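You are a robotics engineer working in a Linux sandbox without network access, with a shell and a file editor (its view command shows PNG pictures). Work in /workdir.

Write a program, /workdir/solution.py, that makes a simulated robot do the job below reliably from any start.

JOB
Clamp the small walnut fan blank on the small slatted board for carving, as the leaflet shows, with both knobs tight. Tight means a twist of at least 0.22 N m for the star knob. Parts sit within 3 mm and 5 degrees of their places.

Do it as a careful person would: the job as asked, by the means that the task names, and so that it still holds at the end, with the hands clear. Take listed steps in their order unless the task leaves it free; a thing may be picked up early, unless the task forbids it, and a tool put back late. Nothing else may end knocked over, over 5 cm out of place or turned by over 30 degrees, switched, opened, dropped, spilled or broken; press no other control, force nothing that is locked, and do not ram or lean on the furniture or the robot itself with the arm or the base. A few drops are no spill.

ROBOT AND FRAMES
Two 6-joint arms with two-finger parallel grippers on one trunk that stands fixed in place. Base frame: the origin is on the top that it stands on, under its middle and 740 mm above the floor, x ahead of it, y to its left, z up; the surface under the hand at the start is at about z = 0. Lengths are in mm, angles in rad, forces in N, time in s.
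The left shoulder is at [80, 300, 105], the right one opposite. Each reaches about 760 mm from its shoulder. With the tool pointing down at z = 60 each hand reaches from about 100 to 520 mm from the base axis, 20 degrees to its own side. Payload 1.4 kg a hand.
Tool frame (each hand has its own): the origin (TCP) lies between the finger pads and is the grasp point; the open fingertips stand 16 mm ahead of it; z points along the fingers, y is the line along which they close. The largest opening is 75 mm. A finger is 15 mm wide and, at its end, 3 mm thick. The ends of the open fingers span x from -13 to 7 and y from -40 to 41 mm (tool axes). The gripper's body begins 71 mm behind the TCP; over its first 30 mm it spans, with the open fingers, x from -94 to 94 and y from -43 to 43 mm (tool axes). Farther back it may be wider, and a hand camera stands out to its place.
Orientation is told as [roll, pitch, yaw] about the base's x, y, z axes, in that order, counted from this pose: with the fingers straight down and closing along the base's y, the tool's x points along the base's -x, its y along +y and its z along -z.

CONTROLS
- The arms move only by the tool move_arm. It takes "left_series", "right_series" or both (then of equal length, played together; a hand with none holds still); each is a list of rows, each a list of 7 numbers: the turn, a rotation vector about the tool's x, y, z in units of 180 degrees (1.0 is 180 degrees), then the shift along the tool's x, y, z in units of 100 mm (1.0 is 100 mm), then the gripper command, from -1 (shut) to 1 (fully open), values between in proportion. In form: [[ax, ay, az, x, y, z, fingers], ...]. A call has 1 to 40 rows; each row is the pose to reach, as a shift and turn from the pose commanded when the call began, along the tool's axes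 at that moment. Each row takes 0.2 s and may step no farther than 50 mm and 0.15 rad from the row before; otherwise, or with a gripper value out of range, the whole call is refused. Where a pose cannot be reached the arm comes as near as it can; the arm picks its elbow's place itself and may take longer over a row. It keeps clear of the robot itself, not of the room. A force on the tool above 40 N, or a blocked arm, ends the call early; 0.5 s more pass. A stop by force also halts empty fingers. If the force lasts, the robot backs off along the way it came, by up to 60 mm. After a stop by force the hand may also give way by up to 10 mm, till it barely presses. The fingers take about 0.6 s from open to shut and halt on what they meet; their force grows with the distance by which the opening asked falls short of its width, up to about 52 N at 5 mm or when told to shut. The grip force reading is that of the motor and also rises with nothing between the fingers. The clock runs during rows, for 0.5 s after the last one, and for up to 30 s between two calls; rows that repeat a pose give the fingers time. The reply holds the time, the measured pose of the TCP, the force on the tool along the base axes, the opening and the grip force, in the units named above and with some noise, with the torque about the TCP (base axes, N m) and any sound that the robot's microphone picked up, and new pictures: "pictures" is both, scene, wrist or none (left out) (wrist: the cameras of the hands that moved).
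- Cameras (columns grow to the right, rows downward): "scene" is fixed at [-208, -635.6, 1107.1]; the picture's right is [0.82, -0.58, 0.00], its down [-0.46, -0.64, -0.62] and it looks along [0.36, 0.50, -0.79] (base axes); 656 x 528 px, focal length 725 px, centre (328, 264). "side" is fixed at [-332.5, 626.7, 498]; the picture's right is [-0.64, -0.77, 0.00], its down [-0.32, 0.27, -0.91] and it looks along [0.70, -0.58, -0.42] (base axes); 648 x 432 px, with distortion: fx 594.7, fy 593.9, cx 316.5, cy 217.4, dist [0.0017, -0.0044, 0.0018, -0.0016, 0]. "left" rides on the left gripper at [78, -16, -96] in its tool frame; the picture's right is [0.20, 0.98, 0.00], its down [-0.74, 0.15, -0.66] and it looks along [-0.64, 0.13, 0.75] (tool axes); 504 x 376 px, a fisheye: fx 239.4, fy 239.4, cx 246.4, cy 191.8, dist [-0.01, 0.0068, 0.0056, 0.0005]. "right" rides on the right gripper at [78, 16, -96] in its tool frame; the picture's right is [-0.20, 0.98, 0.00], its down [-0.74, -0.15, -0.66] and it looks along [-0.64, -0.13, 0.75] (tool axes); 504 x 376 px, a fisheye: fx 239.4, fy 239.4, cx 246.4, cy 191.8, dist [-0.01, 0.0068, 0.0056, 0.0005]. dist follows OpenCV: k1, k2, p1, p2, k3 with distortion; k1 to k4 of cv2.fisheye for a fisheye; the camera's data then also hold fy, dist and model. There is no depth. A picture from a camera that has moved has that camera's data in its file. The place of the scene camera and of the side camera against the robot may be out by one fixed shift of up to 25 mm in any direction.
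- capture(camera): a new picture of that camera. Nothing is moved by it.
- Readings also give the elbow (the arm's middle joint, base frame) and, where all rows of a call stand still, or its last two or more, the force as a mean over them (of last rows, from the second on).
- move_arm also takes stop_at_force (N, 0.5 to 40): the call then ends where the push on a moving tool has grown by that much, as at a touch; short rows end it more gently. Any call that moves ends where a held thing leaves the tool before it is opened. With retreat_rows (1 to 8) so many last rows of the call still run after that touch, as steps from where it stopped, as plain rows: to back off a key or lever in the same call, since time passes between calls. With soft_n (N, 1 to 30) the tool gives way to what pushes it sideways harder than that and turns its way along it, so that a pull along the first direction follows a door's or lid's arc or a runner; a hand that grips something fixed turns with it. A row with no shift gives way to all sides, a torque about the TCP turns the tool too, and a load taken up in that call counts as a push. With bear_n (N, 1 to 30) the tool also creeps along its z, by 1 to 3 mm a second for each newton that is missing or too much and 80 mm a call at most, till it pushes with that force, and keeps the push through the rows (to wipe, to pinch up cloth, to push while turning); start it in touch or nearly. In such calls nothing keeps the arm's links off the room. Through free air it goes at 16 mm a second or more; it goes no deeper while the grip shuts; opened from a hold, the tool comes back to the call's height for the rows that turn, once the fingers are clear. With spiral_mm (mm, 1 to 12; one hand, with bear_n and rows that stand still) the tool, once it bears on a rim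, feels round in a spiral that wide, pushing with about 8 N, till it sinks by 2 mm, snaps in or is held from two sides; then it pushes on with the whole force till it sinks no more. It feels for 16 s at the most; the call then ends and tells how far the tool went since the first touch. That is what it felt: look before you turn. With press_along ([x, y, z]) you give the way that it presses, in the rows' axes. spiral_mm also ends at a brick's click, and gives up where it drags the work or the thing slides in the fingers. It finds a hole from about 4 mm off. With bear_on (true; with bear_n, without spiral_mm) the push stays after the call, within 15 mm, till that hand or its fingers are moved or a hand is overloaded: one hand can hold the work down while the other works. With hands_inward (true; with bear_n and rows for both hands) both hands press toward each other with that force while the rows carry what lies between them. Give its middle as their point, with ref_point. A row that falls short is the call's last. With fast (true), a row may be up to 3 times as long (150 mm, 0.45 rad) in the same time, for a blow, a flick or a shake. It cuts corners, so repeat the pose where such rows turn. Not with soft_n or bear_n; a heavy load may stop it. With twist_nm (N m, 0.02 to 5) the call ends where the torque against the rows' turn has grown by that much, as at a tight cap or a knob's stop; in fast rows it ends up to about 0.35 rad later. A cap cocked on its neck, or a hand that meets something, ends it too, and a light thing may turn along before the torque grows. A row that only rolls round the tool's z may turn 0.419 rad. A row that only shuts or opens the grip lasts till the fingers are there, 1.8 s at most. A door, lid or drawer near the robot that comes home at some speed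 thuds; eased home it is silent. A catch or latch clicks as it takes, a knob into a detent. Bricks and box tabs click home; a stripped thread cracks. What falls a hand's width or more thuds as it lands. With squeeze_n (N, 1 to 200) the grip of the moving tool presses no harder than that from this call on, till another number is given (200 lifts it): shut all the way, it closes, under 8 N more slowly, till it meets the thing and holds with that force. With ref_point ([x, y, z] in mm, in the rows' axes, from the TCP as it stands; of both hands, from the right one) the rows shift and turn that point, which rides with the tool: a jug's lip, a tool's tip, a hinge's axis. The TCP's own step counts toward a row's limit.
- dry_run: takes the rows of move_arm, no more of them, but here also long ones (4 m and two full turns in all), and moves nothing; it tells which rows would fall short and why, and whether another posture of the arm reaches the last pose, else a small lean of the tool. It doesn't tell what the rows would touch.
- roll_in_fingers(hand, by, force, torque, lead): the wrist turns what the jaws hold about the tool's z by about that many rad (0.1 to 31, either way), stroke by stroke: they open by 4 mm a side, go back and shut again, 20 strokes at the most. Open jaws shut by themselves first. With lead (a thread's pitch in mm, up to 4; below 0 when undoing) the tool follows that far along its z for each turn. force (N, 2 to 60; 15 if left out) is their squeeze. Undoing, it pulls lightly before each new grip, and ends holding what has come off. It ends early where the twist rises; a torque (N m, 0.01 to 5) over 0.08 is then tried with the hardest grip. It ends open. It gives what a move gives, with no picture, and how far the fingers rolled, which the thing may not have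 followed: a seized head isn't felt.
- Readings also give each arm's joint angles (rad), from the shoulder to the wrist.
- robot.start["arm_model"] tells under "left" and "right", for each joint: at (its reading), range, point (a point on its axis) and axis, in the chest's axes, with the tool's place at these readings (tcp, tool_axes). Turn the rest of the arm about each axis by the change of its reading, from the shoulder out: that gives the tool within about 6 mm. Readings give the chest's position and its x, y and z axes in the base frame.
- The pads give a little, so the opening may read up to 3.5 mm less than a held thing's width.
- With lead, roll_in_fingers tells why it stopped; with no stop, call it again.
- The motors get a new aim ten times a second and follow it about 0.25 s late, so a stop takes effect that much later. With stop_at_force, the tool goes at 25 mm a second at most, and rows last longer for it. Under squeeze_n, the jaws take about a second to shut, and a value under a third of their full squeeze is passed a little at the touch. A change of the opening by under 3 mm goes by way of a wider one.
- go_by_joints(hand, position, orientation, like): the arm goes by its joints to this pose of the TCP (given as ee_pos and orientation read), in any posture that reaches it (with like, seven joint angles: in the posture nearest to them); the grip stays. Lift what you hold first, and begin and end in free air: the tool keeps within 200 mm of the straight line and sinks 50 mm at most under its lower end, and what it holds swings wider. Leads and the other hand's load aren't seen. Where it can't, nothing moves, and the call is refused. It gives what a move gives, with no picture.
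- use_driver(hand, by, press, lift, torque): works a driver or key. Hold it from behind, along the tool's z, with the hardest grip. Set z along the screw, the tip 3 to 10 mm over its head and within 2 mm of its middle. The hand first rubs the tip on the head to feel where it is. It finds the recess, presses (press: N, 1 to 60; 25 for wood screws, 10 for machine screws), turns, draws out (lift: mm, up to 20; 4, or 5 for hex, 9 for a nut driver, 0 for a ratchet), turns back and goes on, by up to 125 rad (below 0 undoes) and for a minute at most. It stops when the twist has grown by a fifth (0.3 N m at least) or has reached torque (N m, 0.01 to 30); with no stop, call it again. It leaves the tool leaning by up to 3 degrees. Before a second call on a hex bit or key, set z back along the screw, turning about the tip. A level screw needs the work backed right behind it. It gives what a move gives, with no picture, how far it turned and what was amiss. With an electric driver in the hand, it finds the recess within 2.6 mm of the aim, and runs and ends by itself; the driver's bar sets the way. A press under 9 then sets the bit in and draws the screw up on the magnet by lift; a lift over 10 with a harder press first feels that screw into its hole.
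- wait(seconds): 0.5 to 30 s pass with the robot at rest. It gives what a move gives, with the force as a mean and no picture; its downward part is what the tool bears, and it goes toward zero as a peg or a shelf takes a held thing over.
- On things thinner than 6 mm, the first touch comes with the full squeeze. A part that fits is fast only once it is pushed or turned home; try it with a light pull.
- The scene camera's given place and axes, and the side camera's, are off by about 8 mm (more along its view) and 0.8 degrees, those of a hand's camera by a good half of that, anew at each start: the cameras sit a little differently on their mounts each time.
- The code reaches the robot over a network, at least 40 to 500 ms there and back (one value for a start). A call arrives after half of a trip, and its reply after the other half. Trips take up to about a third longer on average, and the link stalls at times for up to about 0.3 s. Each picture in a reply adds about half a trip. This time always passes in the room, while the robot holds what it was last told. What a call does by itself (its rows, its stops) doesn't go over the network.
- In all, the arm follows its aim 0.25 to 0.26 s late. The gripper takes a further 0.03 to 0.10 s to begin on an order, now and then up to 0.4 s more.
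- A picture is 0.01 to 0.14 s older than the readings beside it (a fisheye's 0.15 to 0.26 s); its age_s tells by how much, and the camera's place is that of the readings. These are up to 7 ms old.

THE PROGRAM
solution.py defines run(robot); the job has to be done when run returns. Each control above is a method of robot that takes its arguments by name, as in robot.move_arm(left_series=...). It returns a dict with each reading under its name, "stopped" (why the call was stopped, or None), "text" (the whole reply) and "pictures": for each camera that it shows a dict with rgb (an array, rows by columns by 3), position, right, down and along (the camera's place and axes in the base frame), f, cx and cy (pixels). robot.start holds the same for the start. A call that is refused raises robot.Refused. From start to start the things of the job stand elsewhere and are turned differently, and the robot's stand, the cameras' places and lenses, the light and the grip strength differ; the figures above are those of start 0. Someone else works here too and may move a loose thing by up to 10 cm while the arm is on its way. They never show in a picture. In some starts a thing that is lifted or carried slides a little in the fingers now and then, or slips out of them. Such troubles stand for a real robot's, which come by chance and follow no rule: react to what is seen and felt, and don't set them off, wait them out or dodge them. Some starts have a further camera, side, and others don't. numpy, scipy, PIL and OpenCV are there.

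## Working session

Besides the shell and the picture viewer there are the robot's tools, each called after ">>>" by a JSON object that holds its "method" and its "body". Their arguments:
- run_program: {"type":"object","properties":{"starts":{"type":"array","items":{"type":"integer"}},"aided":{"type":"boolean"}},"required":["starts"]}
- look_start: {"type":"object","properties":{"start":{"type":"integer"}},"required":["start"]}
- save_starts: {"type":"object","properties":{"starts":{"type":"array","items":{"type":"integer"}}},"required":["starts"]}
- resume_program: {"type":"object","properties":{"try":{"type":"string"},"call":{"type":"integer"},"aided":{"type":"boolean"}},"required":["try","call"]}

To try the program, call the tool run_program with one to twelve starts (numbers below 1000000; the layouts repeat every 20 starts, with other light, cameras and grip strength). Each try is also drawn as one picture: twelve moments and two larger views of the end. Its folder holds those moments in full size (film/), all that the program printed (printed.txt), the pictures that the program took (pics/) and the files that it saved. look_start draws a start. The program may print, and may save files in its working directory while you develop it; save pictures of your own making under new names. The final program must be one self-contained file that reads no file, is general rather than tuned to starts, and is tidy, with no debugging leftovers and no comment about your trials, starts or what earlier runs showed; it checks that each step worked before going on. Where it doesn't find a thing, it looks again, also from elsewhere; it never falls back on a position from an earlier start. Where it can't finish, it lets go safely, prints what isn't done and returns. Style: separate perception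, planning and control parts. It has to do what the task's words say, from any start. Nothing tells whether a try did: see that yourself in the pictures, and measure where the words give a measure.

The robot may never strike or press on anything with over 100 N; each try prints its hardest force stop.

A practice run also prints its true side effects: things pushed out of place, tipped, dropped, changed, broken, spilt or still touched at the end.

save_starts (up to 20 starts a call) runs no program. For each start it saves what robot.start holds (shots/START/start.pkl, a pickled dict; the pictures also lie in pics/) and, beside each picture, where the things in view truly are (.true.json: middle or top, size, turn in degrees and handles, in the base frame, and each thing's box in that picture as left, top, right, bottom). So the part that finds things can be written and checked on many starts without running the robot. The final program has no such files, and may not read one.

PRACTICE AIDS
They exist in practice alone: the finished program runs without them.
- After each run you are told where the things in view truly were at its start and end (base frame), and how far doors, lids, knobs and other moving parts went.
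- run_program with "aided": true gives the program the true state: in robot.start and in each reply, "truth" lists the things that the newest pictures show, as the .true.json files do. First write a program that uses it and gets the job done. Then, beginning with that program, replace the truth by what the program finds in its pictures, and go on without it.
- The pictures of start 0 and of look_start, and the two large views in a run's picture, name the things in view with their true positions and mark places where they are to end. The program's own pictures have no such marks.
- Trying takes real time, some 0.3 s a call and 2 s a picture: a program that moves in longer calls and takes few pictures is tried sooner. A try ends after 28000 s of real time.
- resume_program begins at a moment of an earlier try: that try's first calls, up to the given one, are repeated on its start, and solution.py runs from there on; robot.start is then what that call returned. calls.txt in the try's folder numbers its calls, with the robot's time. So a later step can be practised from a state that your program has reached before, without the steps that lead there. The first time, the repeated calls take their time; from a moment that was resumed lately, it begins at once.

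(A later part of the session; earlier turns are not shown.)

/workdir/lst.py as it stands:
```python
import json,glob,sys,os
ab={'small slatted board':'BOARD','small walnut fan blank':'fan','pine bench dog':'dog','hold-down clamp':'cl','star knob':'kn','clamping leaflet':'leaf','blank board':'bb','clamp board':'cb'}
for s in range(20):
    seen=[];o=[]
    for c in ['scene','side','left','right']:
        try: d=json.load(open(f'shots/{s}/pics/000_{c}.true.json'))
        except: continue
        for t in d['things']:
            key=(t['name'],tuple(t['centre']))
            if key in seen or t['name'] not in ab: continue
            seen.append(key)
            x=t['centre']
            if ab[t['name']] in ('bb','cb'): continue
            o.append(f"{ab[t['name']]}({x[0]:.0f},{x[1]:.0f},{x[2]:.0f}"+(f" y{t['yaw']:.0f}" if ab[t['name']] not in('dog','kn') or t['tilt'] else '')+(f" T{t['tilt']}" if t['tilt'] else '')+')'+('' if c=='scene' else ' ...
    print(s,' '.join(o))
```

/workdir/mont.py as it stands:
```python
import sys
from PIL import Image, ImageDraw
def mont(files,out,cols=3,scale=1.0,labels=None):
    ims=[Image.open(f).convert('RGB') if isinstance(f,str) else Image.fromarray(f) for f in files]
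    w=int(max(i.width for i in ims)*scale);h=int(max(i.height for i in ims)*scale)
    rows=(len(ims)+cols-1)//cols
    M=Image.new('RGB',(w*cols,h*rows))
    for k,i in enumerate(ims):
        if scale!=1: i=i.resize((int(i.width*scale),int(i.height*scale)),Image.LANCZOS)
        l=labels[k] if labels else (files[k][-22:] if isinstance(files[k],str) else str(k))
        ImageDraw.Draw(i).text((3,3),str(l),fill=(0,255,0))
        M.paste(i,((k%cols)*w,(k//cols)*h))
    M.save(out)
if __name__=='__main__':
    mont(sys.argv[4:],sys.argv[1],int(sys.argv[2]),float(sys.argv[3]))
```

View /workdir/v/a.png

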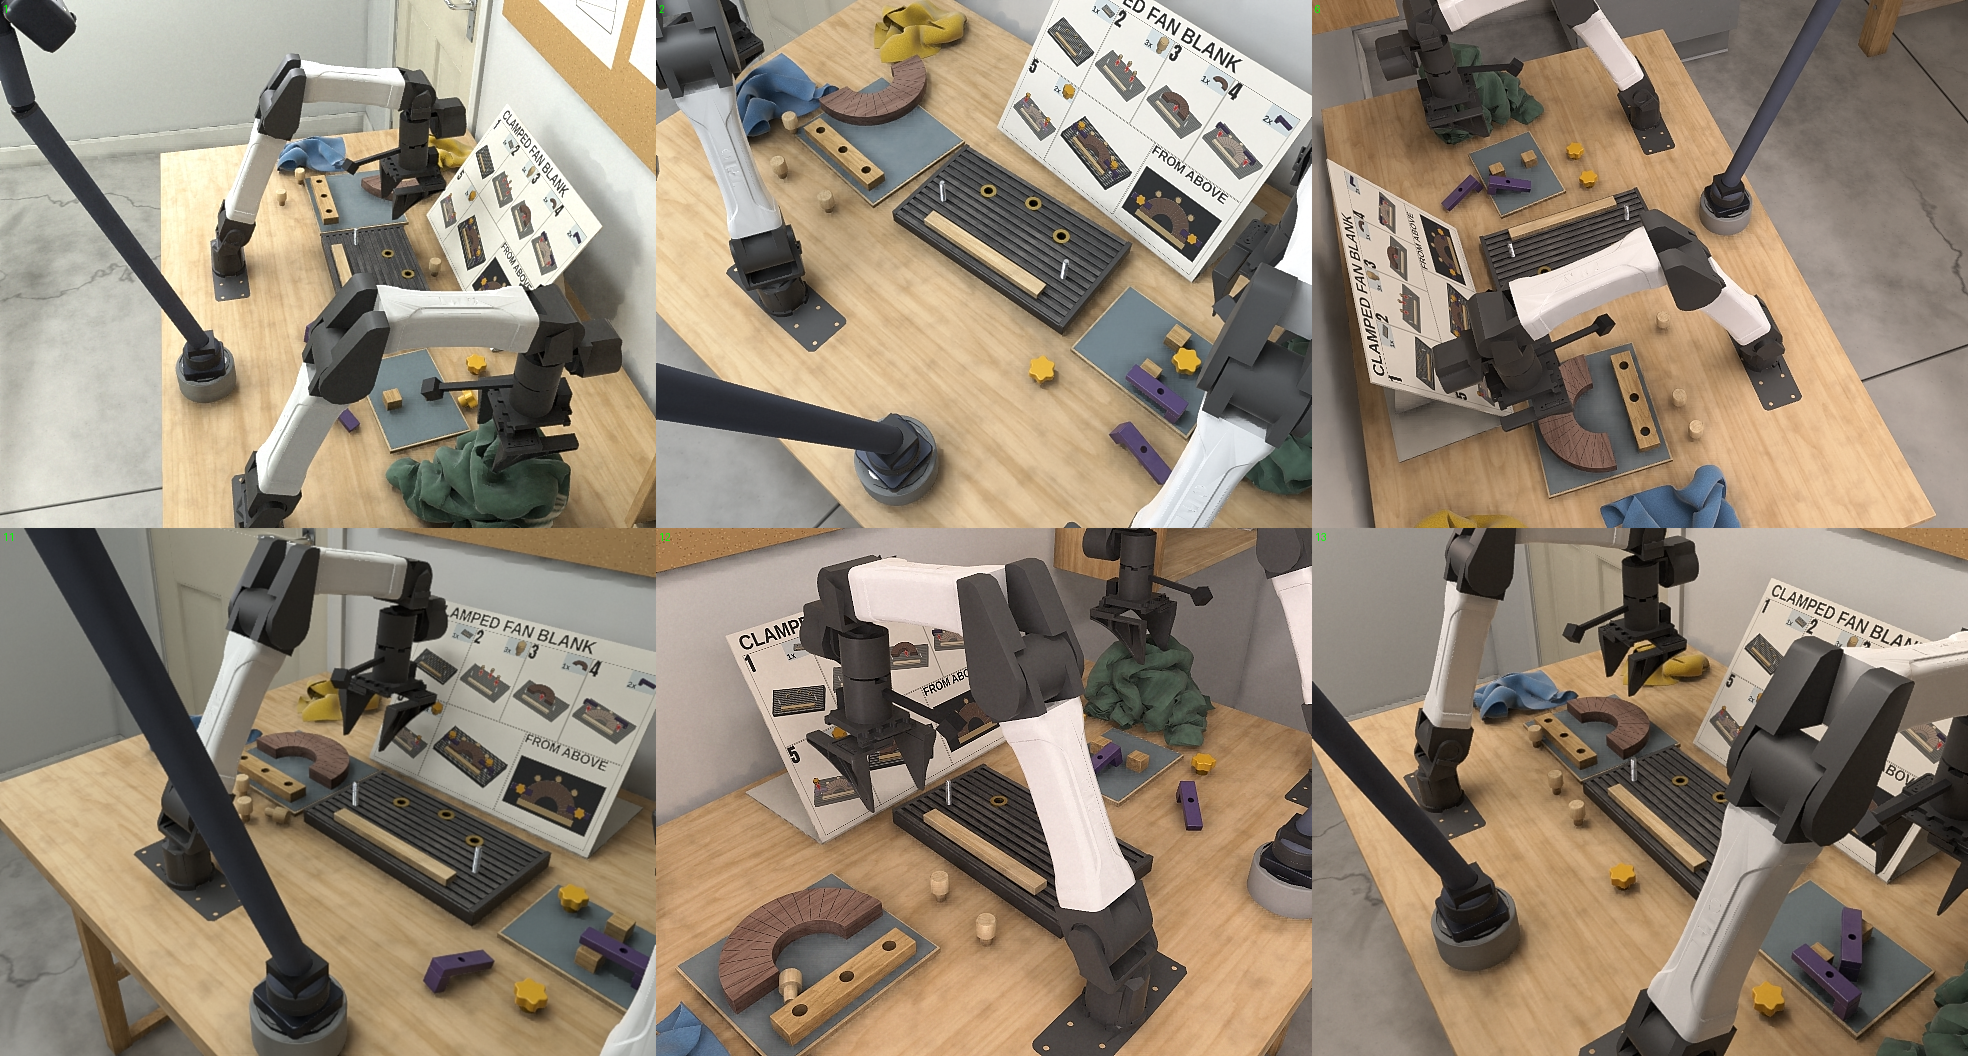

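>>> {"method": "look_start", "body": {"start": 2}}

```text
t: 0.0
left_ee_pos: [192.5, 626.5, 113.1]
left_orientation: [0.012, 0.002, 0.005]
left_force: [-0.6, -0.3, -0.1]
left_moment: [-0.02, -0.02, 0.03]
left_gripper_width: 74.9
left_gripper_force: 0.0
left_joint angles: [-1.072, 0.374, 0.0, 1.428, 1.33, 1.578, -1.068]
left_elbow: [115.9, 402.2, 350.9]
right_ee_pos: [388.1, -220.7, 121.7]
right_orientation: [0.0, 0.022, 0.0]
right_force: [-0.8, 1.0, 0.3]
right_moment: [0.02, -0.02, 0.0]
right_gripper_width: 74.9
right_gripper_force: 0.0
right_joint angles: [0.208, 0.447, 0.0, 1.293, 1.422, 1.566, 0.208]
right_elbow: [191.0, -272.0, 343.0]
chest position: [-0.1, -0.1, 105.2]
chest axes: [[1.0, 0.0, 0.0], [0.0, 1.0, 0.0], [0.0, 0.0, 1.0]]
pictures: runs/002_start2/pics/000_scene.png, runs/002_start2/pics/000_right.png, runs/002_start2/pics/000_left.png, runs/002_start2/pics/000_side.png
```

```bash
cd /workdir; python3 -c "
from PIL import Image
im=Image.open('shots/2/pics/000_scene.png'); im.crop((330,0,656,290)).resize((1304,1160),Image.LANCZOS).save('v/a.png')
"
```

```text
(no output)
```

View /workdir/v/a.png

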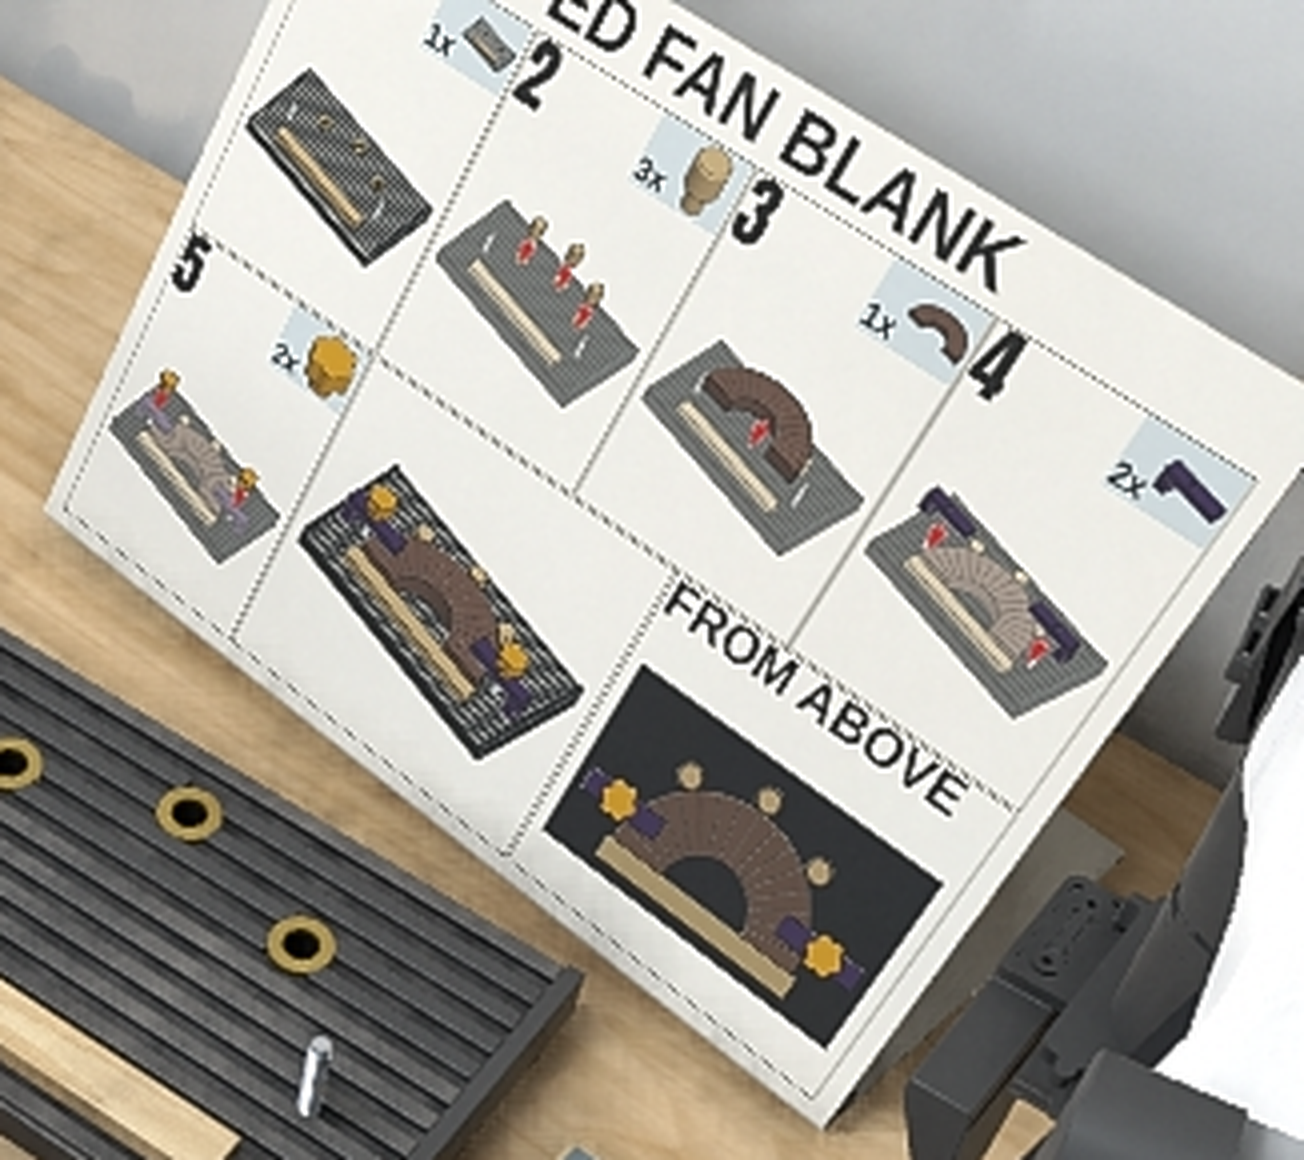

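```bash
cd /workdir; python3 -c "
import cv2,numpy as np
im=cv2.imread('shots/2/pics/000_scene.png')
src=np.float32([[641,663],[943,882],[826,1048],[541,829]])/4+np.float32([330,0])-0.375
dst=np.float32([[0,0],[320,0],[320,180],[0,180]])*2+20
H=cv2.getPerspectiveTransform(src,dst)
a=cv2.warpPerspective(im,H,(680,528),flags=cv2.INTER_CUBIC)
b=cv2.imread('runs/002_start2/pics/000_scene.png')
cv2.imwrite('v/a.png',np.hstack([a,b]))
"
```

```text
(no output)
```

View /workdir/v/a.png

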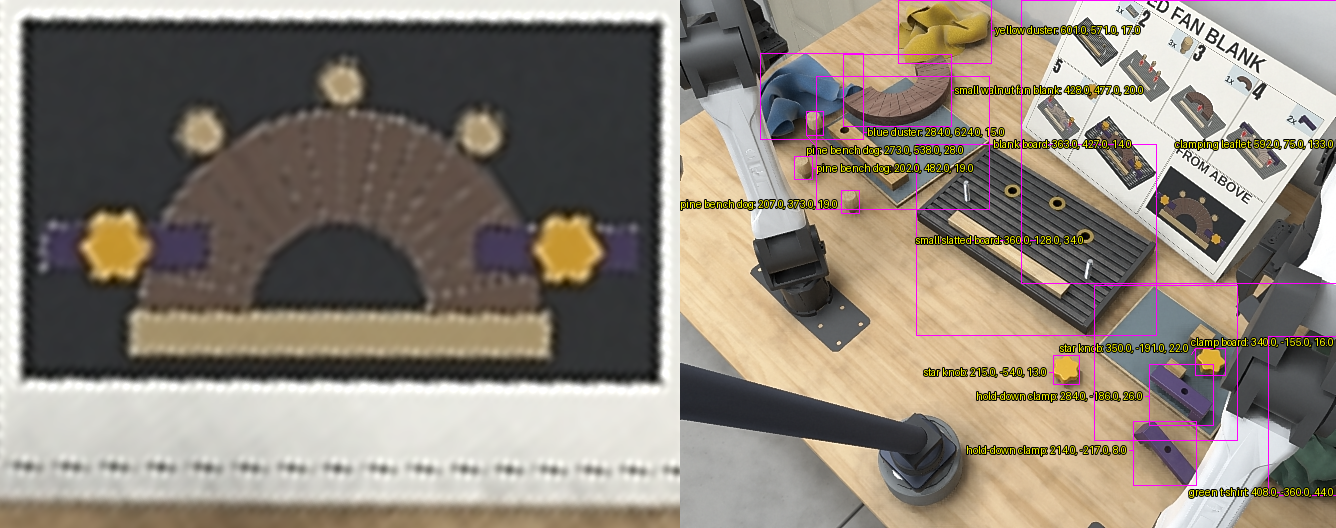

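```bash
cd /workdir; mkdir -p exp
cat > exp/base.py <<'E'
import numpy as np, pickle, time
from scipy.spatial.transform import Rotation as Rot
R0=np.diag([-1.,1,-1])
def pose(p,rpy):
    T=np.eye(4);T[:3,:3]=Rot.from_euler('xyz',rpy).as_matrix()@R0;T[:3,3]=p;return T
def rpy_of(T): return Rot.from_matrix(T[:3,:3]@R0).as_euler('xyz')
class Rec:
    def __init__(s,robot):
        s.r=robot;s.log=[('start',{},robot.start)];s.start=robot.start;s.Refused=robot.Refused
    def __getattr__(s,n):
        f=getattr(s.r,n)
        def g(**k):
            try: o=f(**k)
            except s.Refused as e:
                s.log.append((n,k,{'refused':str(e)}));raise
            s.log.append((n,k,o));return o
        return g
    def save(s): pickle.dump(s.log,open('log.pkl','wb'))
def row(T0,T,g):
    D=np.linalg.inv(T0)@T
    return [*map(float,Rot.from_matrix(D[:3,:3]).as_rotvec()/np.pi),*map(float,D[:3,3]/100),float(g)]
E
cat > exp/e1.py <<'E'
def run(robot):
    r=Rec(robot)
    try: main(r)
    finally: r.save()
def main(r):
    import os
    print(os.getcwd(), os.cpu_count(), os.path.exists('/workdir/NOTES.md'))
    def go(h,p,o):
        t=time.time()
        try: a=r.go_by_joints(hand=h,position=list(p),orientation=list(o))
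        except r.Refused as e: print('refused',p,o,e);return
        print(h,p,o,'->',np.round(np.array(a[h+'_ee_pos'])-p,1),np.round(np.array(a[h+'_orientation'])-o,3),a['t'],a['stopped'],a[h+'_force'],round(time.time()-t,1))
        return a
    for h,s in (('left',1),('right',-1)):
        go(h,[330,s*300,200],[0,0,0])
        first=True
        for p,o in [([380,s*100,200],[0,-.2,0]),([380,s*20,180],[0,-.3,-s*.6]),([330,s*60,200],[0,0,-s*1.2]),([380,s*80,120],[0,0,-s*.3]),([360,s*100,140],[0,0,s*.8]),([400,-s*20,130],[0,-.4,-s*.7]),([340,s*20,130],[0,0,-s*2.0]),([350,s*80,150],[s*.35,0,0]),([380,s*0,150],[-s*.35,-.1,0])]:
            a=go(h,p,o)
            if a:
                t=time.time();c=r.capture(camera=h);
                if first: print(a['text']);print(c.keys(),c['text'],time.time()-t);first=False
        a=go(h,[330,s*300,200],[0,0,0])
        T=pose([330,s*300,200],[0,0,0])
        for ax in range(3):
            for d in (2,2,2,2,2,-2,-2,-2,-2,-2,-2,-2,4):
                T2=T.copy();T2[ax,3]+=d
                a=r.move_arm(**{h+'_series':[row(T,T2,1)]});T=T2
                if h=='left': print(ax,d,np.round(np.array(a[h+'_ee_pos'])-T[:3,3],1),a[h+'_orientation'],a[h+'_force'],a[h+'_joint angles'],a['t'])
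    print(a['text'])
E
cat exp/base.py exp/e1.py > solution.py
```

```text
(no output)
```

>>> {"method": "run_program", "body": {"starts": [0], "aided": true}}

```text
start 0: the program ran to its end; ended at 79 s after 107 calls; force stops 0; side effects: none; picture: runs/003_start0/film.png
truly, at the start (base frame, mm): small slatted board middle [350.0, 30.0, 34.0], turned -90.0 degrees; small walnut fan blank middle [398.0, 320.0, 20.0], turned -90.0 degrees; pine bench dog middle [247.0, 252.0, 19.0], turned 138.0 degrees; pine bench dog middle [194.0, 375.0, 19.0], turned -38.0 degrees; pine bench dog middle [216.0, 134.0, 19.0], turned -46.0 degrees; hold-down clamp middle [400.0, -305.0, 20.0], turned 156.0 degrees; hold-down clamp middle [202.0, -174.0, 8.0], turned 168.0 degrees; star knob middle [233.0, -318.0, 13.0], turned 64.0 degrees; star knob middle [382.0, -228.0, 22.0], turned -114.0 degrees; blank board middle [360.0, 320.0, 14.0], turned -90.0 degrees; clamp board middle [353.0, -259.0, 16.0], turned -92.0 degrees; green t-shirt middle [408.0, -460.0, 44.0], its own corners (two of the hem, then the upper outer ends) [[400.0, -366.0, 3.0], [427.0, -470.0, 2.0], [279.0, -379.0, 12.0], [467.0, -391.0, 1.0]], the middle of its top edge [376.0, -570.0, 4.0], 12% lying open; blue duster middle [284.0, 524.0, 15.0], its own corners [[260.0, 517.0, 6.0], [215.0, 492.0, 1.0], [394.0, 495.0, 1.0], [390.0, 620.0, 1.0]], 35% lying open; yellow duster middle [601.0, 471.0, 17.0], its own corners [[516.0, 501.0, 1.0], [499.0, 463.0, 1.0], [676.0, 467.0, 1.0], [649.0, 538.0, 3.0]], 29% lying open; clamping leaflet middle [600.0, 76.0, 133.0], turned -89.0 degrees
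truly, at the end (base frame, mm): small slatted board middle [350.0, 30.0, 34.0], turned -90.0 degrees; small walnut fan blank middle [398.0, 320.0, 20.0], turned -90.0 degrees; pine bench dog middle [247.0, 252.0, 19.0], turned 138.0 degrees; pine bench dog middle [194.0, 375.0, 19.0], turned -38.0 degrees; pine bench dog middle [216.0, 134.0, 19.0], turned -46.0 degrees; hold-down clamp middle [400.0, -305.0, 20.0], turned 156.0 degrees; hold-down clamp middle [202.0, -174.0, 8.0], turned 168.0 degrees; star knob middle [233.0, -318.0, 13.0], turned 64.0 degrees; star knob middle [382.0, -228.0, 22.0], turned -114.0 degrees; clamp board middle [353.0, -259.0, 16.0], turned -92.0 degrees; clamping leaflet middle [600.0, 76.0, 133.0], turned -89.0 degrees; blank board middle [360.0, 320.0, 14.0], turned -90.0 degrees; green t-shirt middle [408.0, -460.0, 44.0], its own corners (two of the hem, then the upper outer ends) [[400.0, -366.0, 3.0], [427.0, -470.0, 2.0], [279.0, -379.0, 12.0], [467.0, -391.0, 1.0]], the middle of its top edge [376.0, -570.0, 4.0], 12% lying open
1
2 4 [  49.  -300.2  -51.1] [-0.345, -0.1, -0.004] [-5.1, 3.7, -3.1] [0.613, 0.545, 0.0, 1.072, 1.244, 1.344, 0.623] 43.0
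refused [330, -300, 200] [0, 0, 0] it found no way there; nothing moved
refused [380, -100, 200] [0, -0.2, 0] it found no way there; nothing moved
refused [380, -20, 180] [0, -0.3, 0.6] it found no way there; nothing moved
refused [330, -60, 200] [0, 0, 1.2] it found no way there; nothing moved
refused [380, -80, 120] [0, 0, 0.3] it found no way there; nothing moved
right [360, -100, 140] [0, 0, -0.8] -> [ 3.1  0.4 -1. ] [0.009 0.    0.002] 45.0 None [2.7, 1.0, 0.9] 1.7
t: 45.0
left_ee_pos: [379.9, 0.0, 149.3]
left_orientation: [-0.347, -0.101, -0.002]
left_force: [-0.5, -0.2, 0.1]
left_moment: [-0.03, -0.01, -0.01]
left_gripper_width: 75.0
left_gripper_force: 0.0
left_joint angles: [0.609, 0.545, 0.0, 1.07, 1.244, 1.344, 0.623]
left_elbow: [188.1, 209.8, 331.0]
right_ee_pos: [363.1, -99.6, 139.0]
right_orientation: [0.009, 0.0, -0.798]
right_force: [2.7, 1.0, 0.9]
right_moment: [0.04, -0.04, 0.04]
right_gripper_width: 75.0
right_gripper_force: 0.0
right_joint angles: [0.468, 0.396, 0.0, 1.292, 1.445, 1.569, 1.267]
right_elbow: [169.0, -245.1, 349.1]
chest position: [0.1, 0.1, 104.9]
chest axes: [[1.0, 0.0, 0.0], [0.0, 1.0, 0.0], [0.0, 0.0, 1.0]]
dict_keys(['stopped', 'text', 'taken', 'truth', 'pictures']) taken 1.5136005878448486
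refused [400, 20, 130] [0, -0.4, 0.7] it found no way there; nothing moved
refused [340, -20, 130] [0, 0, 2.0] it found no way there; nothing moved
refused [350, -80, 150] [-0.35, 0, 0] it found no way there; nothing moved
refused [380, 0, 150] [0.35, -0.1, 0] it found no way there; nothing moved
refused [330, -300, 200] [0, 0, 0] it found no way there; nothing moved
t: 79.3
left_ee_pos: [380.1, -0.2, 149.9]
left_orientation: [-0.347, -0.103, -0.002]
left_force: [0.1, -0.3, 0.5]
left_moment: [-0.01, 0.01, 0.02]
left_gripper_width: 75.0
left_gripper_force: 0.0
left_joint angles: [0.611, 0.545, 0.0, 1.068, 1.244, 1.344, 0.623]
left_elbow: [188.1, 209.8, 331.0]
right_ee_pos: [359.3, -99.7, 138.1]
right_orientation: [0.0, 0.004, -0.797]
right_force: [-1.1, -0.7, -1.4]
right_moment: [0.01, 0.03, 0.03]
right_gripper_width: 75.0
right_gripper_force: 0.1
right_joint angles: [0.473, 0.391, 0.0, 1.304, 1.449, 1.569, 1.271]
right_elbow: [167.0, -245.1, 348.9]
right joints allow a turn about the tool's z of: [0.698, -1.047]
chest position: [0.1, 0.1, 104.9]
chest axes: [[1.0, 0.0, 0.0], [0.0, 1.0, 0.0], [0.0, 0.0, 1.0]]
```

```bash
cd /workdir; ls runs/003_start0 runs/003_start0/pics; grep -v "^left_\|^right_\|^chest" runs/003_start0/printed.txt | head -56 | cut -c1-170; head -c 600 runs/003_start0/calls.txt
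```

```text
runs/003_start0:
calls.txt
film
film.png
log.pkl
pics
printed.txt
solution.py

runs/003_start0/pics:
000_left.json
000_left.png
000_right.json
000_right.png
000_scene.json
000_scene.png
000_side.json
000_side.png
004_left.json
004_left.png
007_left.json
007_left.png
009_left.json
009_left.png
012_left.json
012_left.png
014_left.json
014_left.png
017_left.json
017_left.png
071_right.json
071_right.png
/workdir/runs/003_start0 2 True
refused [330, 300, 200] [0, 0, 0] it found no way there; nothing moved
refused [380, 100, 200] [0, -0.2, 0] it found no way there; nothing moved
left [380, 20, 180] [0, -0.3, -0.6] -> [-0.2 -0.3  0.2] [ 0.002  0.002 -0.011] 1.7 None [-5.9, 4.4, -5.1] 2.9
t: 1.7
dict_keys(['stopped', 'text', 'taken', 'truth', 'pictures']) taken 2.0170016288757324
refused [330, 60, 200] [0, 0, -1.2] it found no way there; nothing moved
left [380, 80, 120] [0, 0, -0.3] -> [ 1.2 -1.2  0.7] [ 0.004 -0.007 -0.007] 3.0 None [0.1, -0.3, 1.2] 2.1
left [360, 100, 140] [0, 0, 0.8] -> [ 0.2 -1.4 -1.5] [ 0.003 -0.003 -0.008] 4.4 None [5.6, -2.8, 1.7] 1.6
left [400, -20, 130] [0, -0.4, -0.7] -> [-1.8  0.9  1.3] [-0.009  0.     0.005] 5.9 None [3.7, -3.1, 2.1] 2.2
left [340, 20, 130] [0, 0, -2.0] -> [1.6 1.1 0.4] [0.005 0.006 0.003] 7.4 None [1.9, -1.1, 0.7] 1.9
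refused [350, 80, 150] [0.35, 0, 0] it found no way there; nothing moved
left [380, 0, 150] [-0.35, -0.1, 0] -> [ 0.   0.5 -2.6] [ 0.006  0.002 -0.003] 9.2 None [-4.9, 2.9, -2.2] 2.5
refused [330, 300, 200] [0, 0, 0] it found no way there; nothing moved
0 2 [  48.4 -301.4  -49.1] [-0.347, -0.105, -0.005] [-5.1, 4.1, -3.7] [0.613, 0.55, 0.0, 1.054, 1.251, 1.346, 0.621] 10.4
0 2 [  49.  -300.8  -48.7] [-0.349, -0.107, -0.001] [-1.9, 1.3, -1.3] [0.609, 0.555, 0.0, 1.044, 1.255, 1.346, 0.621] 11.3
0 2 [  48.8 -300.7  -47.9] [-0.347, -0.105, -0.002] [-2.4, 1.4, -1.4] [0.606, 0.565, 0.0, 1.026, 1.264, 1.346, 0.62] 12.2
0 2 [  48.9 -300.7  -47.9] [-0.347, -0.107, 0.0] [-4.4, 3.0, -2.5] [0.604, 0.576, 0.0, 1.009, 1.272, 1.346, 0.618] 13.0
0 2 [  48.9 -300.5  -48. ] [-0.347, -0.105, 0.0] [-2.3, 1.2, -1.3] [0.6, 0.583, 0.0, 0.997, 1.278, 1.344, 0.614] 13.9
0 -2 [  50.4 -300.4  -48.5] [-0.345, -0.105, 0.0] [1.7, -1.2, 0.9] [0.6, 0.581, 0.0, 1.0, 1.276, 1.344, 0.616] 14.8
0 -2 [  50.7 -299.9  -52. ] [-0.34, -0.098, -0.002] [2.9, -1.0, 1.7] [0.602, 0.579, 0.0, 1.018, 1.271, 1.344, 0.616] 15.6
0 -2 [  51.1 -299.8  -51.9] [-0.342, -0.098, -0.004] [3.7, -1.4, 0.9] [0.604, 0.572, 0.0, 1.03, 1.265, 1.344, 0.616] 16.5
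0 -2 [  51.6 -299.3  -52.2] [-0.342, -0.098, -0.002] [1.2, -2.0, 2.0] [0.606, 0.562, 0.0, 1.047, 1.257, 1.344, 0.618] 17.3
0 -2 [  51.3 -299.3  -51.8] [-0.344, -0.098, -0.002] [2.3, -1.8, 0.3] [0.607, 0.552, 0.0, 1.061, 1.25, 1.344, 0.621] 18.2
0 -2 [  51.4 -298.7  -51.9] [-0.344, -0.098, -0.002] [1.8, -0.8, 1.0] [0.609, 0.543, 0.0, 1.075, 1.246, 1.344, 0.621] 19.0
0 -2 [  50.6 -299.5  -52.2] [-0.344, -0.096, -0.004] [4.1, -2.2, 2.0] [0.614, 0.534, 0.0, 1.093, 1.237, 1.344, 0.627] 19.8
0 4 [  48.3 -299.9  -50.2] [-0.348, -0.101, -0.002] [-2.0, 1.2, -1.4] [0.613, 0.538, 0.0, 1.079, 1.241, 1.344, 0.627] 20.7
1 2 [  49.3 -301.   -49.8] [-0.347, -0.103, 0.0] [-0.1, -0.5, 0.5] [0.609, 0.538, 0.0, 1.077, 1.241, 1.344, 0.623] 21.5
1 2 [  49.5 -301.3  -52.4] [-0.344, -0.099, -0.002] [4.5, -4.2, 2.6] [0.606, 0.536, 0.0, 1.089, 1.237, 1.344, 0.62] 22.4
1 2 [  49.9 -301.8  -53.5] [-0.342, -0.098, -0.002] [0.7, -1.4, 1.4] [0.604, 0.534, 0.0, 1.094, 1.236, 1.344, 0.616] 23.2
1 2 [  49.9 -301.6  -54.9] [-0.34, -0.096, 0.0] [2.3, -1.5, 2.3] [0.599, 0.531, 0.0, 1.105, 1.232, 1.344, 0.613] 24.1
1 2 [  49.9 -301.6  -54.9] [-0.34, -0.098, 0.0] [1.8, -1.5, 0.4] [0.595, 0.525, 0.0, 1.114, 1.229, 1.344, 0.611] 24.9
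1 -2 [  49.5 -300.4  -55.1] [-0.34, -0.096, -0.002] [-0.3, -0.2, -1.7] [0.597, 0.527, 0.0, 1.114, 1.229, 1.344, 0.611] 25.9
1 -2 [  49.8 -299.7  -53.7] [-0.344, -0.101, -0.002] [-4.0, 2.5, -2.1] [0.599, 0.527, 0.0, 1.107, 1.23, 1.344, 0.611] 26.7
1 -2 [  50.4 -298.5  -51. ] [-0.348, -0.105, -0.002] [-5.2, 4.2, -2.8] [0.6, 0.529, 0.0, 1.094, 1.234, 1.344, 0.613] 27.6
1 -2 [  50.9 -298.6  -49.6] [-0.349, -0.107, -0.002] [-5.6, 3.9, -4.1] [0.604, 0.534, 0.0, 1.08, 1.239, 1.344, 0.616] 28.4
1 -2 [  50.5 -298.4  -49. ] [-0.349, -0.105, -0.002] [-1.8, 2.0, -1.8] [0.607, 0.539, 0.0, 1.072, 1.244, 1.344, 0.62] 29.2
1 -2 [  49.9 -298.3  -48.2] [-0.351, -0.105, -0.002] [-2.2, 1.8, -1.6] [0.611, 0.543, 0.0, 1.063, 1.248, 1.344, 0.623] 30.1
1 -2 [  49.8 -299.3  -47.1] [-0.353, -0.105, -0.002] [-1.8, 1.7, -0.8] [0.616, 0.55, 0.0, 1.047, 1.255, 1.344, 0.628] 31.0
1 4 [  49.7 -301.4  -51.1] [-0.347, -0.098, -0.002] [1.4, -2.4, 0.8] [0.613, 0.548, 0.0, 1.065, 1.246, 1.344, 0.627] 31.9
2 2 [  49.6 -300.1  -53.2] [-0.346, -0.096, -0.002] [-0.2, 0.0, -0.5] [0.611, 0.548, 0.0, 1.063, 1.251, 1.344, 0.625] 32.7
2 2 [  48.9 -299.4  -54.3] [-0.344, -0.094, -0.002] [-5.1, 2.6, -4.0] [0.609, 0.548, 0.0, 1.061, 1.257, 1.344, 0.623] 33.6
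2 2 [  49.1 -298.8  -54. ] [-0.344, -0.096, -0.002] [-1.2, 1.5, -2.1] [0.609, 0.548, 0.0, 1.051, 1.265, 1.344, 0.623] 34.5
2 2 [  48.8 -298.2  -53.7] [-0.344, -0.096, -0.002] [-3.9, 0.8, -2.8] [0.609, 0.546, 0.0, 1.045, 1.272, 1.344, 0.621] 35.3
2 2 [  48.3 -297.4  -53.9] [-0.344, -0.096, -0.002] [-4.8, 3.6, -4.1] [0.607, 0.545, 0.0, 1.038, 1.281, 1.344, 0.621] 36.2
2 -2 [  48.3 -297.7  -51.6] [-0.344, -0.098, -0.002] [1.7, -1.0, 0.7] [0.607, 0.545, 0.0, 1.04, 1.279, 1.344, 0.621] 37.0
2 -2 [  49.1 -297.8  -51. ] [-0.345, -0.1, -0.002] [2.9, -1.6, 1.0] [0.607, 0.543, 0.0, 1.045, 1.271, 1.344, 0.621] 37.8
2 -2 [  49.1 -298.7  -49.2] [-0.347, -0.101, -0.003] [0.6, -0.3, 0.6] [0.609, 0.545, 0.0, 1.047, 1.267, 1.344, 0.621] 38.7
2 -2 [  49.7 -299.5  -49.5] [-0.349, -0.103, -0.004] [1.6, -0.6, 0.5] [0.609, 0.543, 0.0, 1.058, 1.257, 1.344, 0.621] 39.5
2 -2 [  49.3 -300.5  -47.4] [-0.349, -0.105, -0.005] [3.7, -2.1, 1.6] [0.613, 0.543, 0.0, 1.058, 1.253, 1.344, 0.621] 40.4
2 -2 [  50.  -301.   -47.6] [-0.349, -0.105, -0.004] [1.2, 0.0, 0.3] [0.613, 0.543, 0.0, 1.066, 1.244, 1.344, 0.623] 41.2
2 -2 [  50.1 -300.8  -47.1] [-0.349, -0.105, -0.004] [0.6, -0.2, 0.5] [0.611, 0.543, 0.0, 1.073, 1.237, 1.344, 0.623] 42.1
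2 4 [  49.  -300.2  -51.1] [-0.345, -0.1, -0.004] [-5.1, 3.7, -3.1] [0.613, 0.545, 0.0, 1.072, 1.244, 1.344, 0.623] 43.0
refused [330, -300, 200] [0, 0, 0] it found no way there; nothing moved
refused [380, -100, 200] [0, -0.2, 0] it found no way there; nothing moved
refused [380, -20, 180] [0, -0.3, 0.6] it found no way there; nothing moved
1 1.7 s go_by_joints
2 1.8 s capture
3 3.0 s go_by_joints
4 3.1 s capture
5 4.4 s go_by_joints
6 4.5 s capture
7 5.9 s go_by_joints
8 6.0 s capture
9 7.4 s go_by_joints
10 7.5 s capture
11 9.2 s go_by_joints
12 9.3 s capture
13 10.4 s move_arm
14 11.3 s move_arm
15 12.2 s move_arm
16 13.0 s move_arm
17 13.9 s move_arm
18 14.8 s move_arm
19 15.6 s move_arm
20 16.5 s move_arm
21 17.3 s move_arm
22 18.2 s move_arm
23 19.0 s move_arm
24 19.8 s move_arm
25 20.7 s move_arm
26 21.5 s move_arm
27 22.4 s move_arm
28 23.2 s move_arm
29 24.1 s move_arm
30 24.9 s move_arm
31 25.9 s move_arm
32 26.7 s move
```

```bash
cd /workdir; python3 mont.py v/a.png 3 1.25 runs/003_start0/pics/0{04,07,09,12,14,17}_left.png
```

```text
(no output)
```

View /workdir/v/a.png

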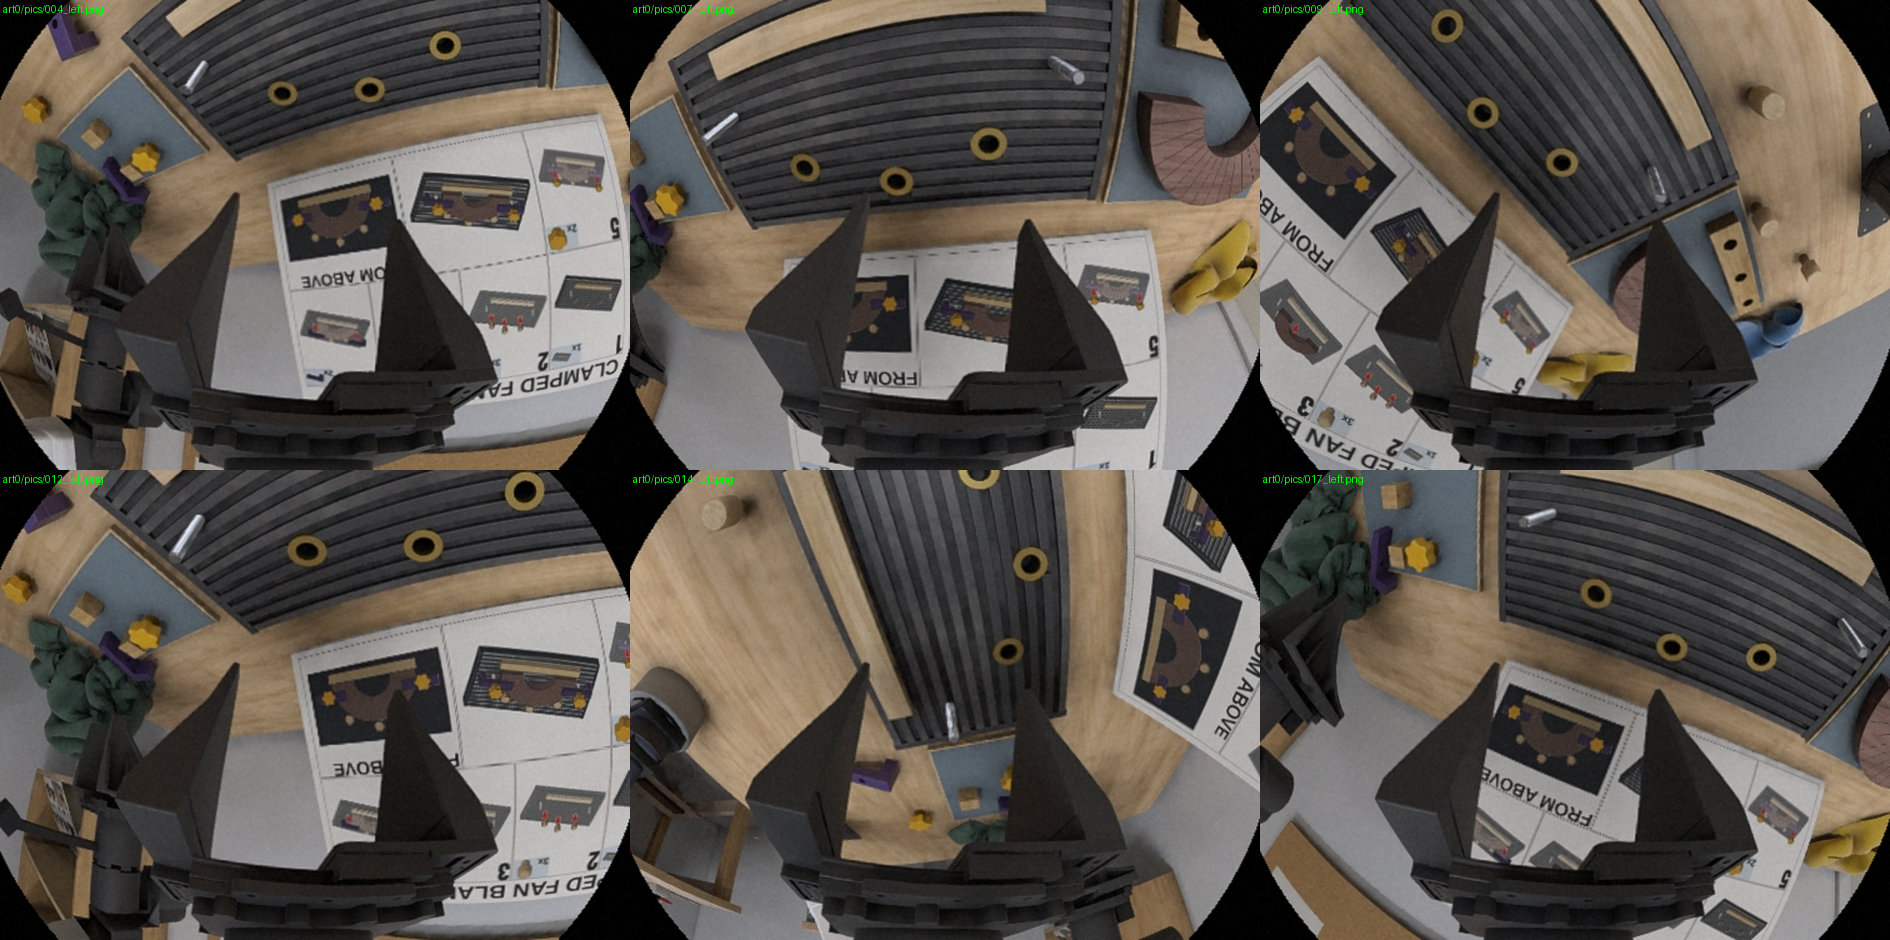

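```bash
cd /workdir; python3 -c "import torch" 2>&1|tail -1; python3 -c "import numba" 2>&1|tail -1; python3 -c "import matplotlib" 2>&1|tail -1; which gcc cc; free -g|head -2; mkdir -p src; cat > src/a_geometry.py <<'E'
import numpy as np
import cv2
from scipy import ndimage
from scipy.spatial.transform import Rotation

# =============================================================================
# Geometry: rigid poses and the arms' kinematics (mm, rad)
# =============================================================================

HANDS = ("left", "right")
SIDE = {"left": 1.0, "right": -1.0}
EX, EY, EZ = np.eye(3)
TOOL_DOWN = np.diag([-1.0, 1.0, -1.0])


def unit(v):
    v = np.asarray(v, float)
    return v / np.maximum(np.linalg.norm(v, axis=-1, keepdims=True), 1e-12)


def wrap(angle, period=2 * np.pi):
    return (angle + period / 2) % period - period / 2


def rot(vector):
    return cv2.Rodrigues(np.asarray(vector, float))[0]


def rotvec(R):
    return Rotation.from_matrix(R[:3, :3]).as_rotvec()


def frame(R=None, p=(0, 0, 0)):
    T = np.eye(4)
    if R is not None:
        T[:3, :3] = R
    T[:3, 3] = p
    return T


def inv(T):
    return frame(T[:3, :3].T, -T[:3, :3].T @ T[:3, 3])


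def apply(T, points):
    return np.asarray(points, float) @ T[:3, :3].T + T[:3, 3]


def tool_pose(position, angles):
    return frame(Rotation.from_euler("xyz", angles).as_matrix() @ TOOL_DOWN, position)


def tool_angles(T):
    return Rotation.from_matrix(T[:3, :3] @ TOOL_DOWN).as_euler("xyz")


ARM_BASE = {hand: np.array([60.0, 300.0 * SIDE[hand], 105.0]) for hand in HANDS}
SHOULDER_OUT, UPPER_ARM, FOREARM, FOREARM_BEND = 20.0, 264.0, 252.24, 0.24017
WRIST_LINK, TOOL_OFFSET = 74.0, np.array([44.0, 0.0, 166.2])
JOINT_LOW = np.array([-2.58, -1.535, 0.035, -1.535, -1.535, -2.059])
JOINT_HIGH = np.array([2.58, 2.059, 3.054, 1.535, 1.535, 2.059])


def link_frames(hand, q):
    """The frames after each of the six joints, then the tool's."""
    steps = (frame(rot(EZ * q[0]), ARM_BASE[hand]),
             frame(rot(EY * q[1]), EX * SHOULDER_OUT),
             frame(rot(EY * q[2]), EZ * UPPER_ARM),
             frame(rot(EY * q[3]), rot(-EY * FOREARM_BEND) @ EZ * FOREARM),
             frame(rot(EX * q[4]), EZ * WRIST_LINK),
             frame(rot(EZ * q[5])),
             frame(None, TOOL_OFFSET))
    frames = [steps[0]]
    for step in steps[1:]:
        frames.append(frames[-1] @ step)
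    return frames


def forward(hand, q):
    return link_frames(hand, q)[-1]


def inverse(hand, T):
    """Elbow-up joint angles for a tool pose, or None where the arm is too short."""
    R = T[:3, :3]
    wrist = T[:3, 3] - R @ TOOL_OFFSET - ARM_BASE[hand]
    swing = np.arctan2(wrist[1], wrist[0])
    local = rot(-EZ * swing) @ R
    pitch = np.arctan2(local[0, 2], local[2, 2]) % (2 * np.pi)
    lean = -np.arcsin(np.clip(local[1, 2], -1, 1))
    roll = np.arctan2(local[1, 0], local[1, 1])
    out = np.hypot(wrist[0], wrist[1]) - SHOULDER_OUT - WRIST_LINK * np.sin(pitch)
    up = wrist[2] - WRIST_LINK * np.cos(pitch)
    cosine = (out ** 2 + up ** 2 - UPPER_ARM ** 2 - FOREARM ** 2) / (2 * UPPER_ARM * FOREARM)
    if abs(cosine) >= 1:
        return None
    bend = np.arccos(cosine)
    shoulder = np.arctan2(out, up) - np.arctan2(FOREARM * np.sin(bend), UPPER_ARM + FOREARM * cosine)
    elbow = bend + FOREARM_BEND
    return np.array([swing, shoulder, elbow, pitch - shoulder - elbow, lean, roll])
E
cat > t1.py <<'E'
import pickle,sys
sys.path.insert(0,'src')
from a_geometry import *
np.set_printoptions(precision=3,suppress=True,linewidth=160)
L=pickle.load(open('runs/003_start0/log.pkl','rb'))
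def qof(h,j):
    s=-SIDE[h]; return np.array([s*j[0],j[1],j[3],j[4],s*(j[5]-np.pi/2),s*j[6]])
last=None
for n,k,o in L:
    if n in('go_by_joints','start') and 'refused' not in o:
        h=k.get('hand','right');q=qof(h,o[h+'_joint angles']);T=tool_pose(o[h+'_ee_pos'],o[h+'_orientation']);F=forward(h,q)
        print(h,(F-T)[:3,3],rotvec(inv(T)@F),inverse(h,T)-q);last=T
    if n=='capture':
        c=o['pictures'][k['camera']];C=frame(np.c_[c['right'],c['down'],c['along']],c['position']);M=inv(last)@C;print('   mount',M[:3,3],rotvec(M))
print(M)
print([o['truth'][0] for n,k,o in L if n=='capture'][:1], [ (n,len(o.get('truth',[]))) for n,k,o in L[:25]])
E
python3 t1.py
```

```text
ModuleNotFoundError: No module named 'torch'
ModuleNotFoundError: No module named 'numba'
ModuleNotFoundError: No module named 'matplotlib'
               total        used        free      shared  buff/cache   available
Mem:               3           0           3           0           0           3
right [-0.184  0.195 -0.024] [0. 0. 0.] [-0.001  0.    -0.001 -0.    -0.    -0.001]
left [-0.454  0.109  0.29 ] [-0.    -0.001  0.001] [ 0.001  0.003 -0.003  0.001  0.001 -0.   ]
   mount [ 78.906 -16.204 -96.554] [-0.598 -0.491  1.302]
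left [-0.035  0.098  0.318] [-0.001 -0.002 -0.   ] [ 0.     0.003 -0.003  0.002  0.001  0.   ]
   mount [ 78.408 -15.245 -95.613] [-0.6   -0.489  1.303]
left [-0.124  0.063  0.002] [-0.     0.001  0.001] [-0.    -0.    -0.    -0.    -0.001 -0.001]
   mount [ 78.171 -16.025 -95.483] [-0.599 -0.486  1.305]
left [-0.01   0.092 -0.721] [0.    0.002 0.   ] [-0.    -0.002  0.    -0.001 -0.001 -0.   ]
   mount [ 78.253 -16.378 -95.152] [-0.599 -0.492  1.305]
left [0.163 0.059 0.723] [-0.002 -0.002 -0.   ] [-0.001  0.002 -0.001  0.001 -0.    -0.001]
   mount [ 78.535 -16.247 -95.813] [-0.602 -0.49   1.305]
left [0.514 0.03  0.176] [ 0.001 -0.001  0.001] [-0.001 -0.001  0.002 -0.    -0.    -0.002]
   mount [ 78.452 -15.999 -96.068] [-0.598 -0.487  1.305]
right [0.071 0.216 0.28 ] [ 0.    -0.001  0.001] [-0.001 -0.001  0.002 -0.002 -0.001 -0.002]
   mount [ 79.393  15.992 -96.56 ] [-0.514 -0.634  1.688]
[[ -0.202  -0.738  -0.643  79.393]
 [  0.979  -0.151  -0.135  15.992]
 [  0.002  -0.657   0.754 -96.56 ]
 [  0.      0.      0.      1.   ]]
[{'name': 'small slatted board', 'centre': [350.0, 30.0, 34.0], 'size': [320.0, 180.0, 68.0], 'yaw': -90.0, 'tilt': 0, 'foot_top_z': [0.0, 69.0]}] [('start', 15), ('go_by_joints', 0), ('go_by_joints', 0), ('go_by_joints', 13), ('capture', 13), ('go_by_joints', 0), ('go_by_joints', 13), ('capture', 13), ('go_by_joints', 13), ('capture', 13), ('go_by_joints', 13), ('capture', 13), ('go_by_joints', 13), ('capture', 13), ('go_by_joints', 0), ('go_by_joints', 13), ('capture', 13), ('go_by_joints', 0), ('move_arm', 13), ('move_arm', 13), ('move_arm', 13), ('move_arm', 13), ('move_arm', 13), ('move_arm', 13), ('move_arm', 13)]which: no gcc in (/usr/local/sbin:/usr/local/bin:/usr/sbin:/usr/bin:/sbin:/bin)
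which: no cc in (/usr/local/sbin:/usr/local/bin:/usr/sbin:/usr/bin:/sbin:/bin)
```

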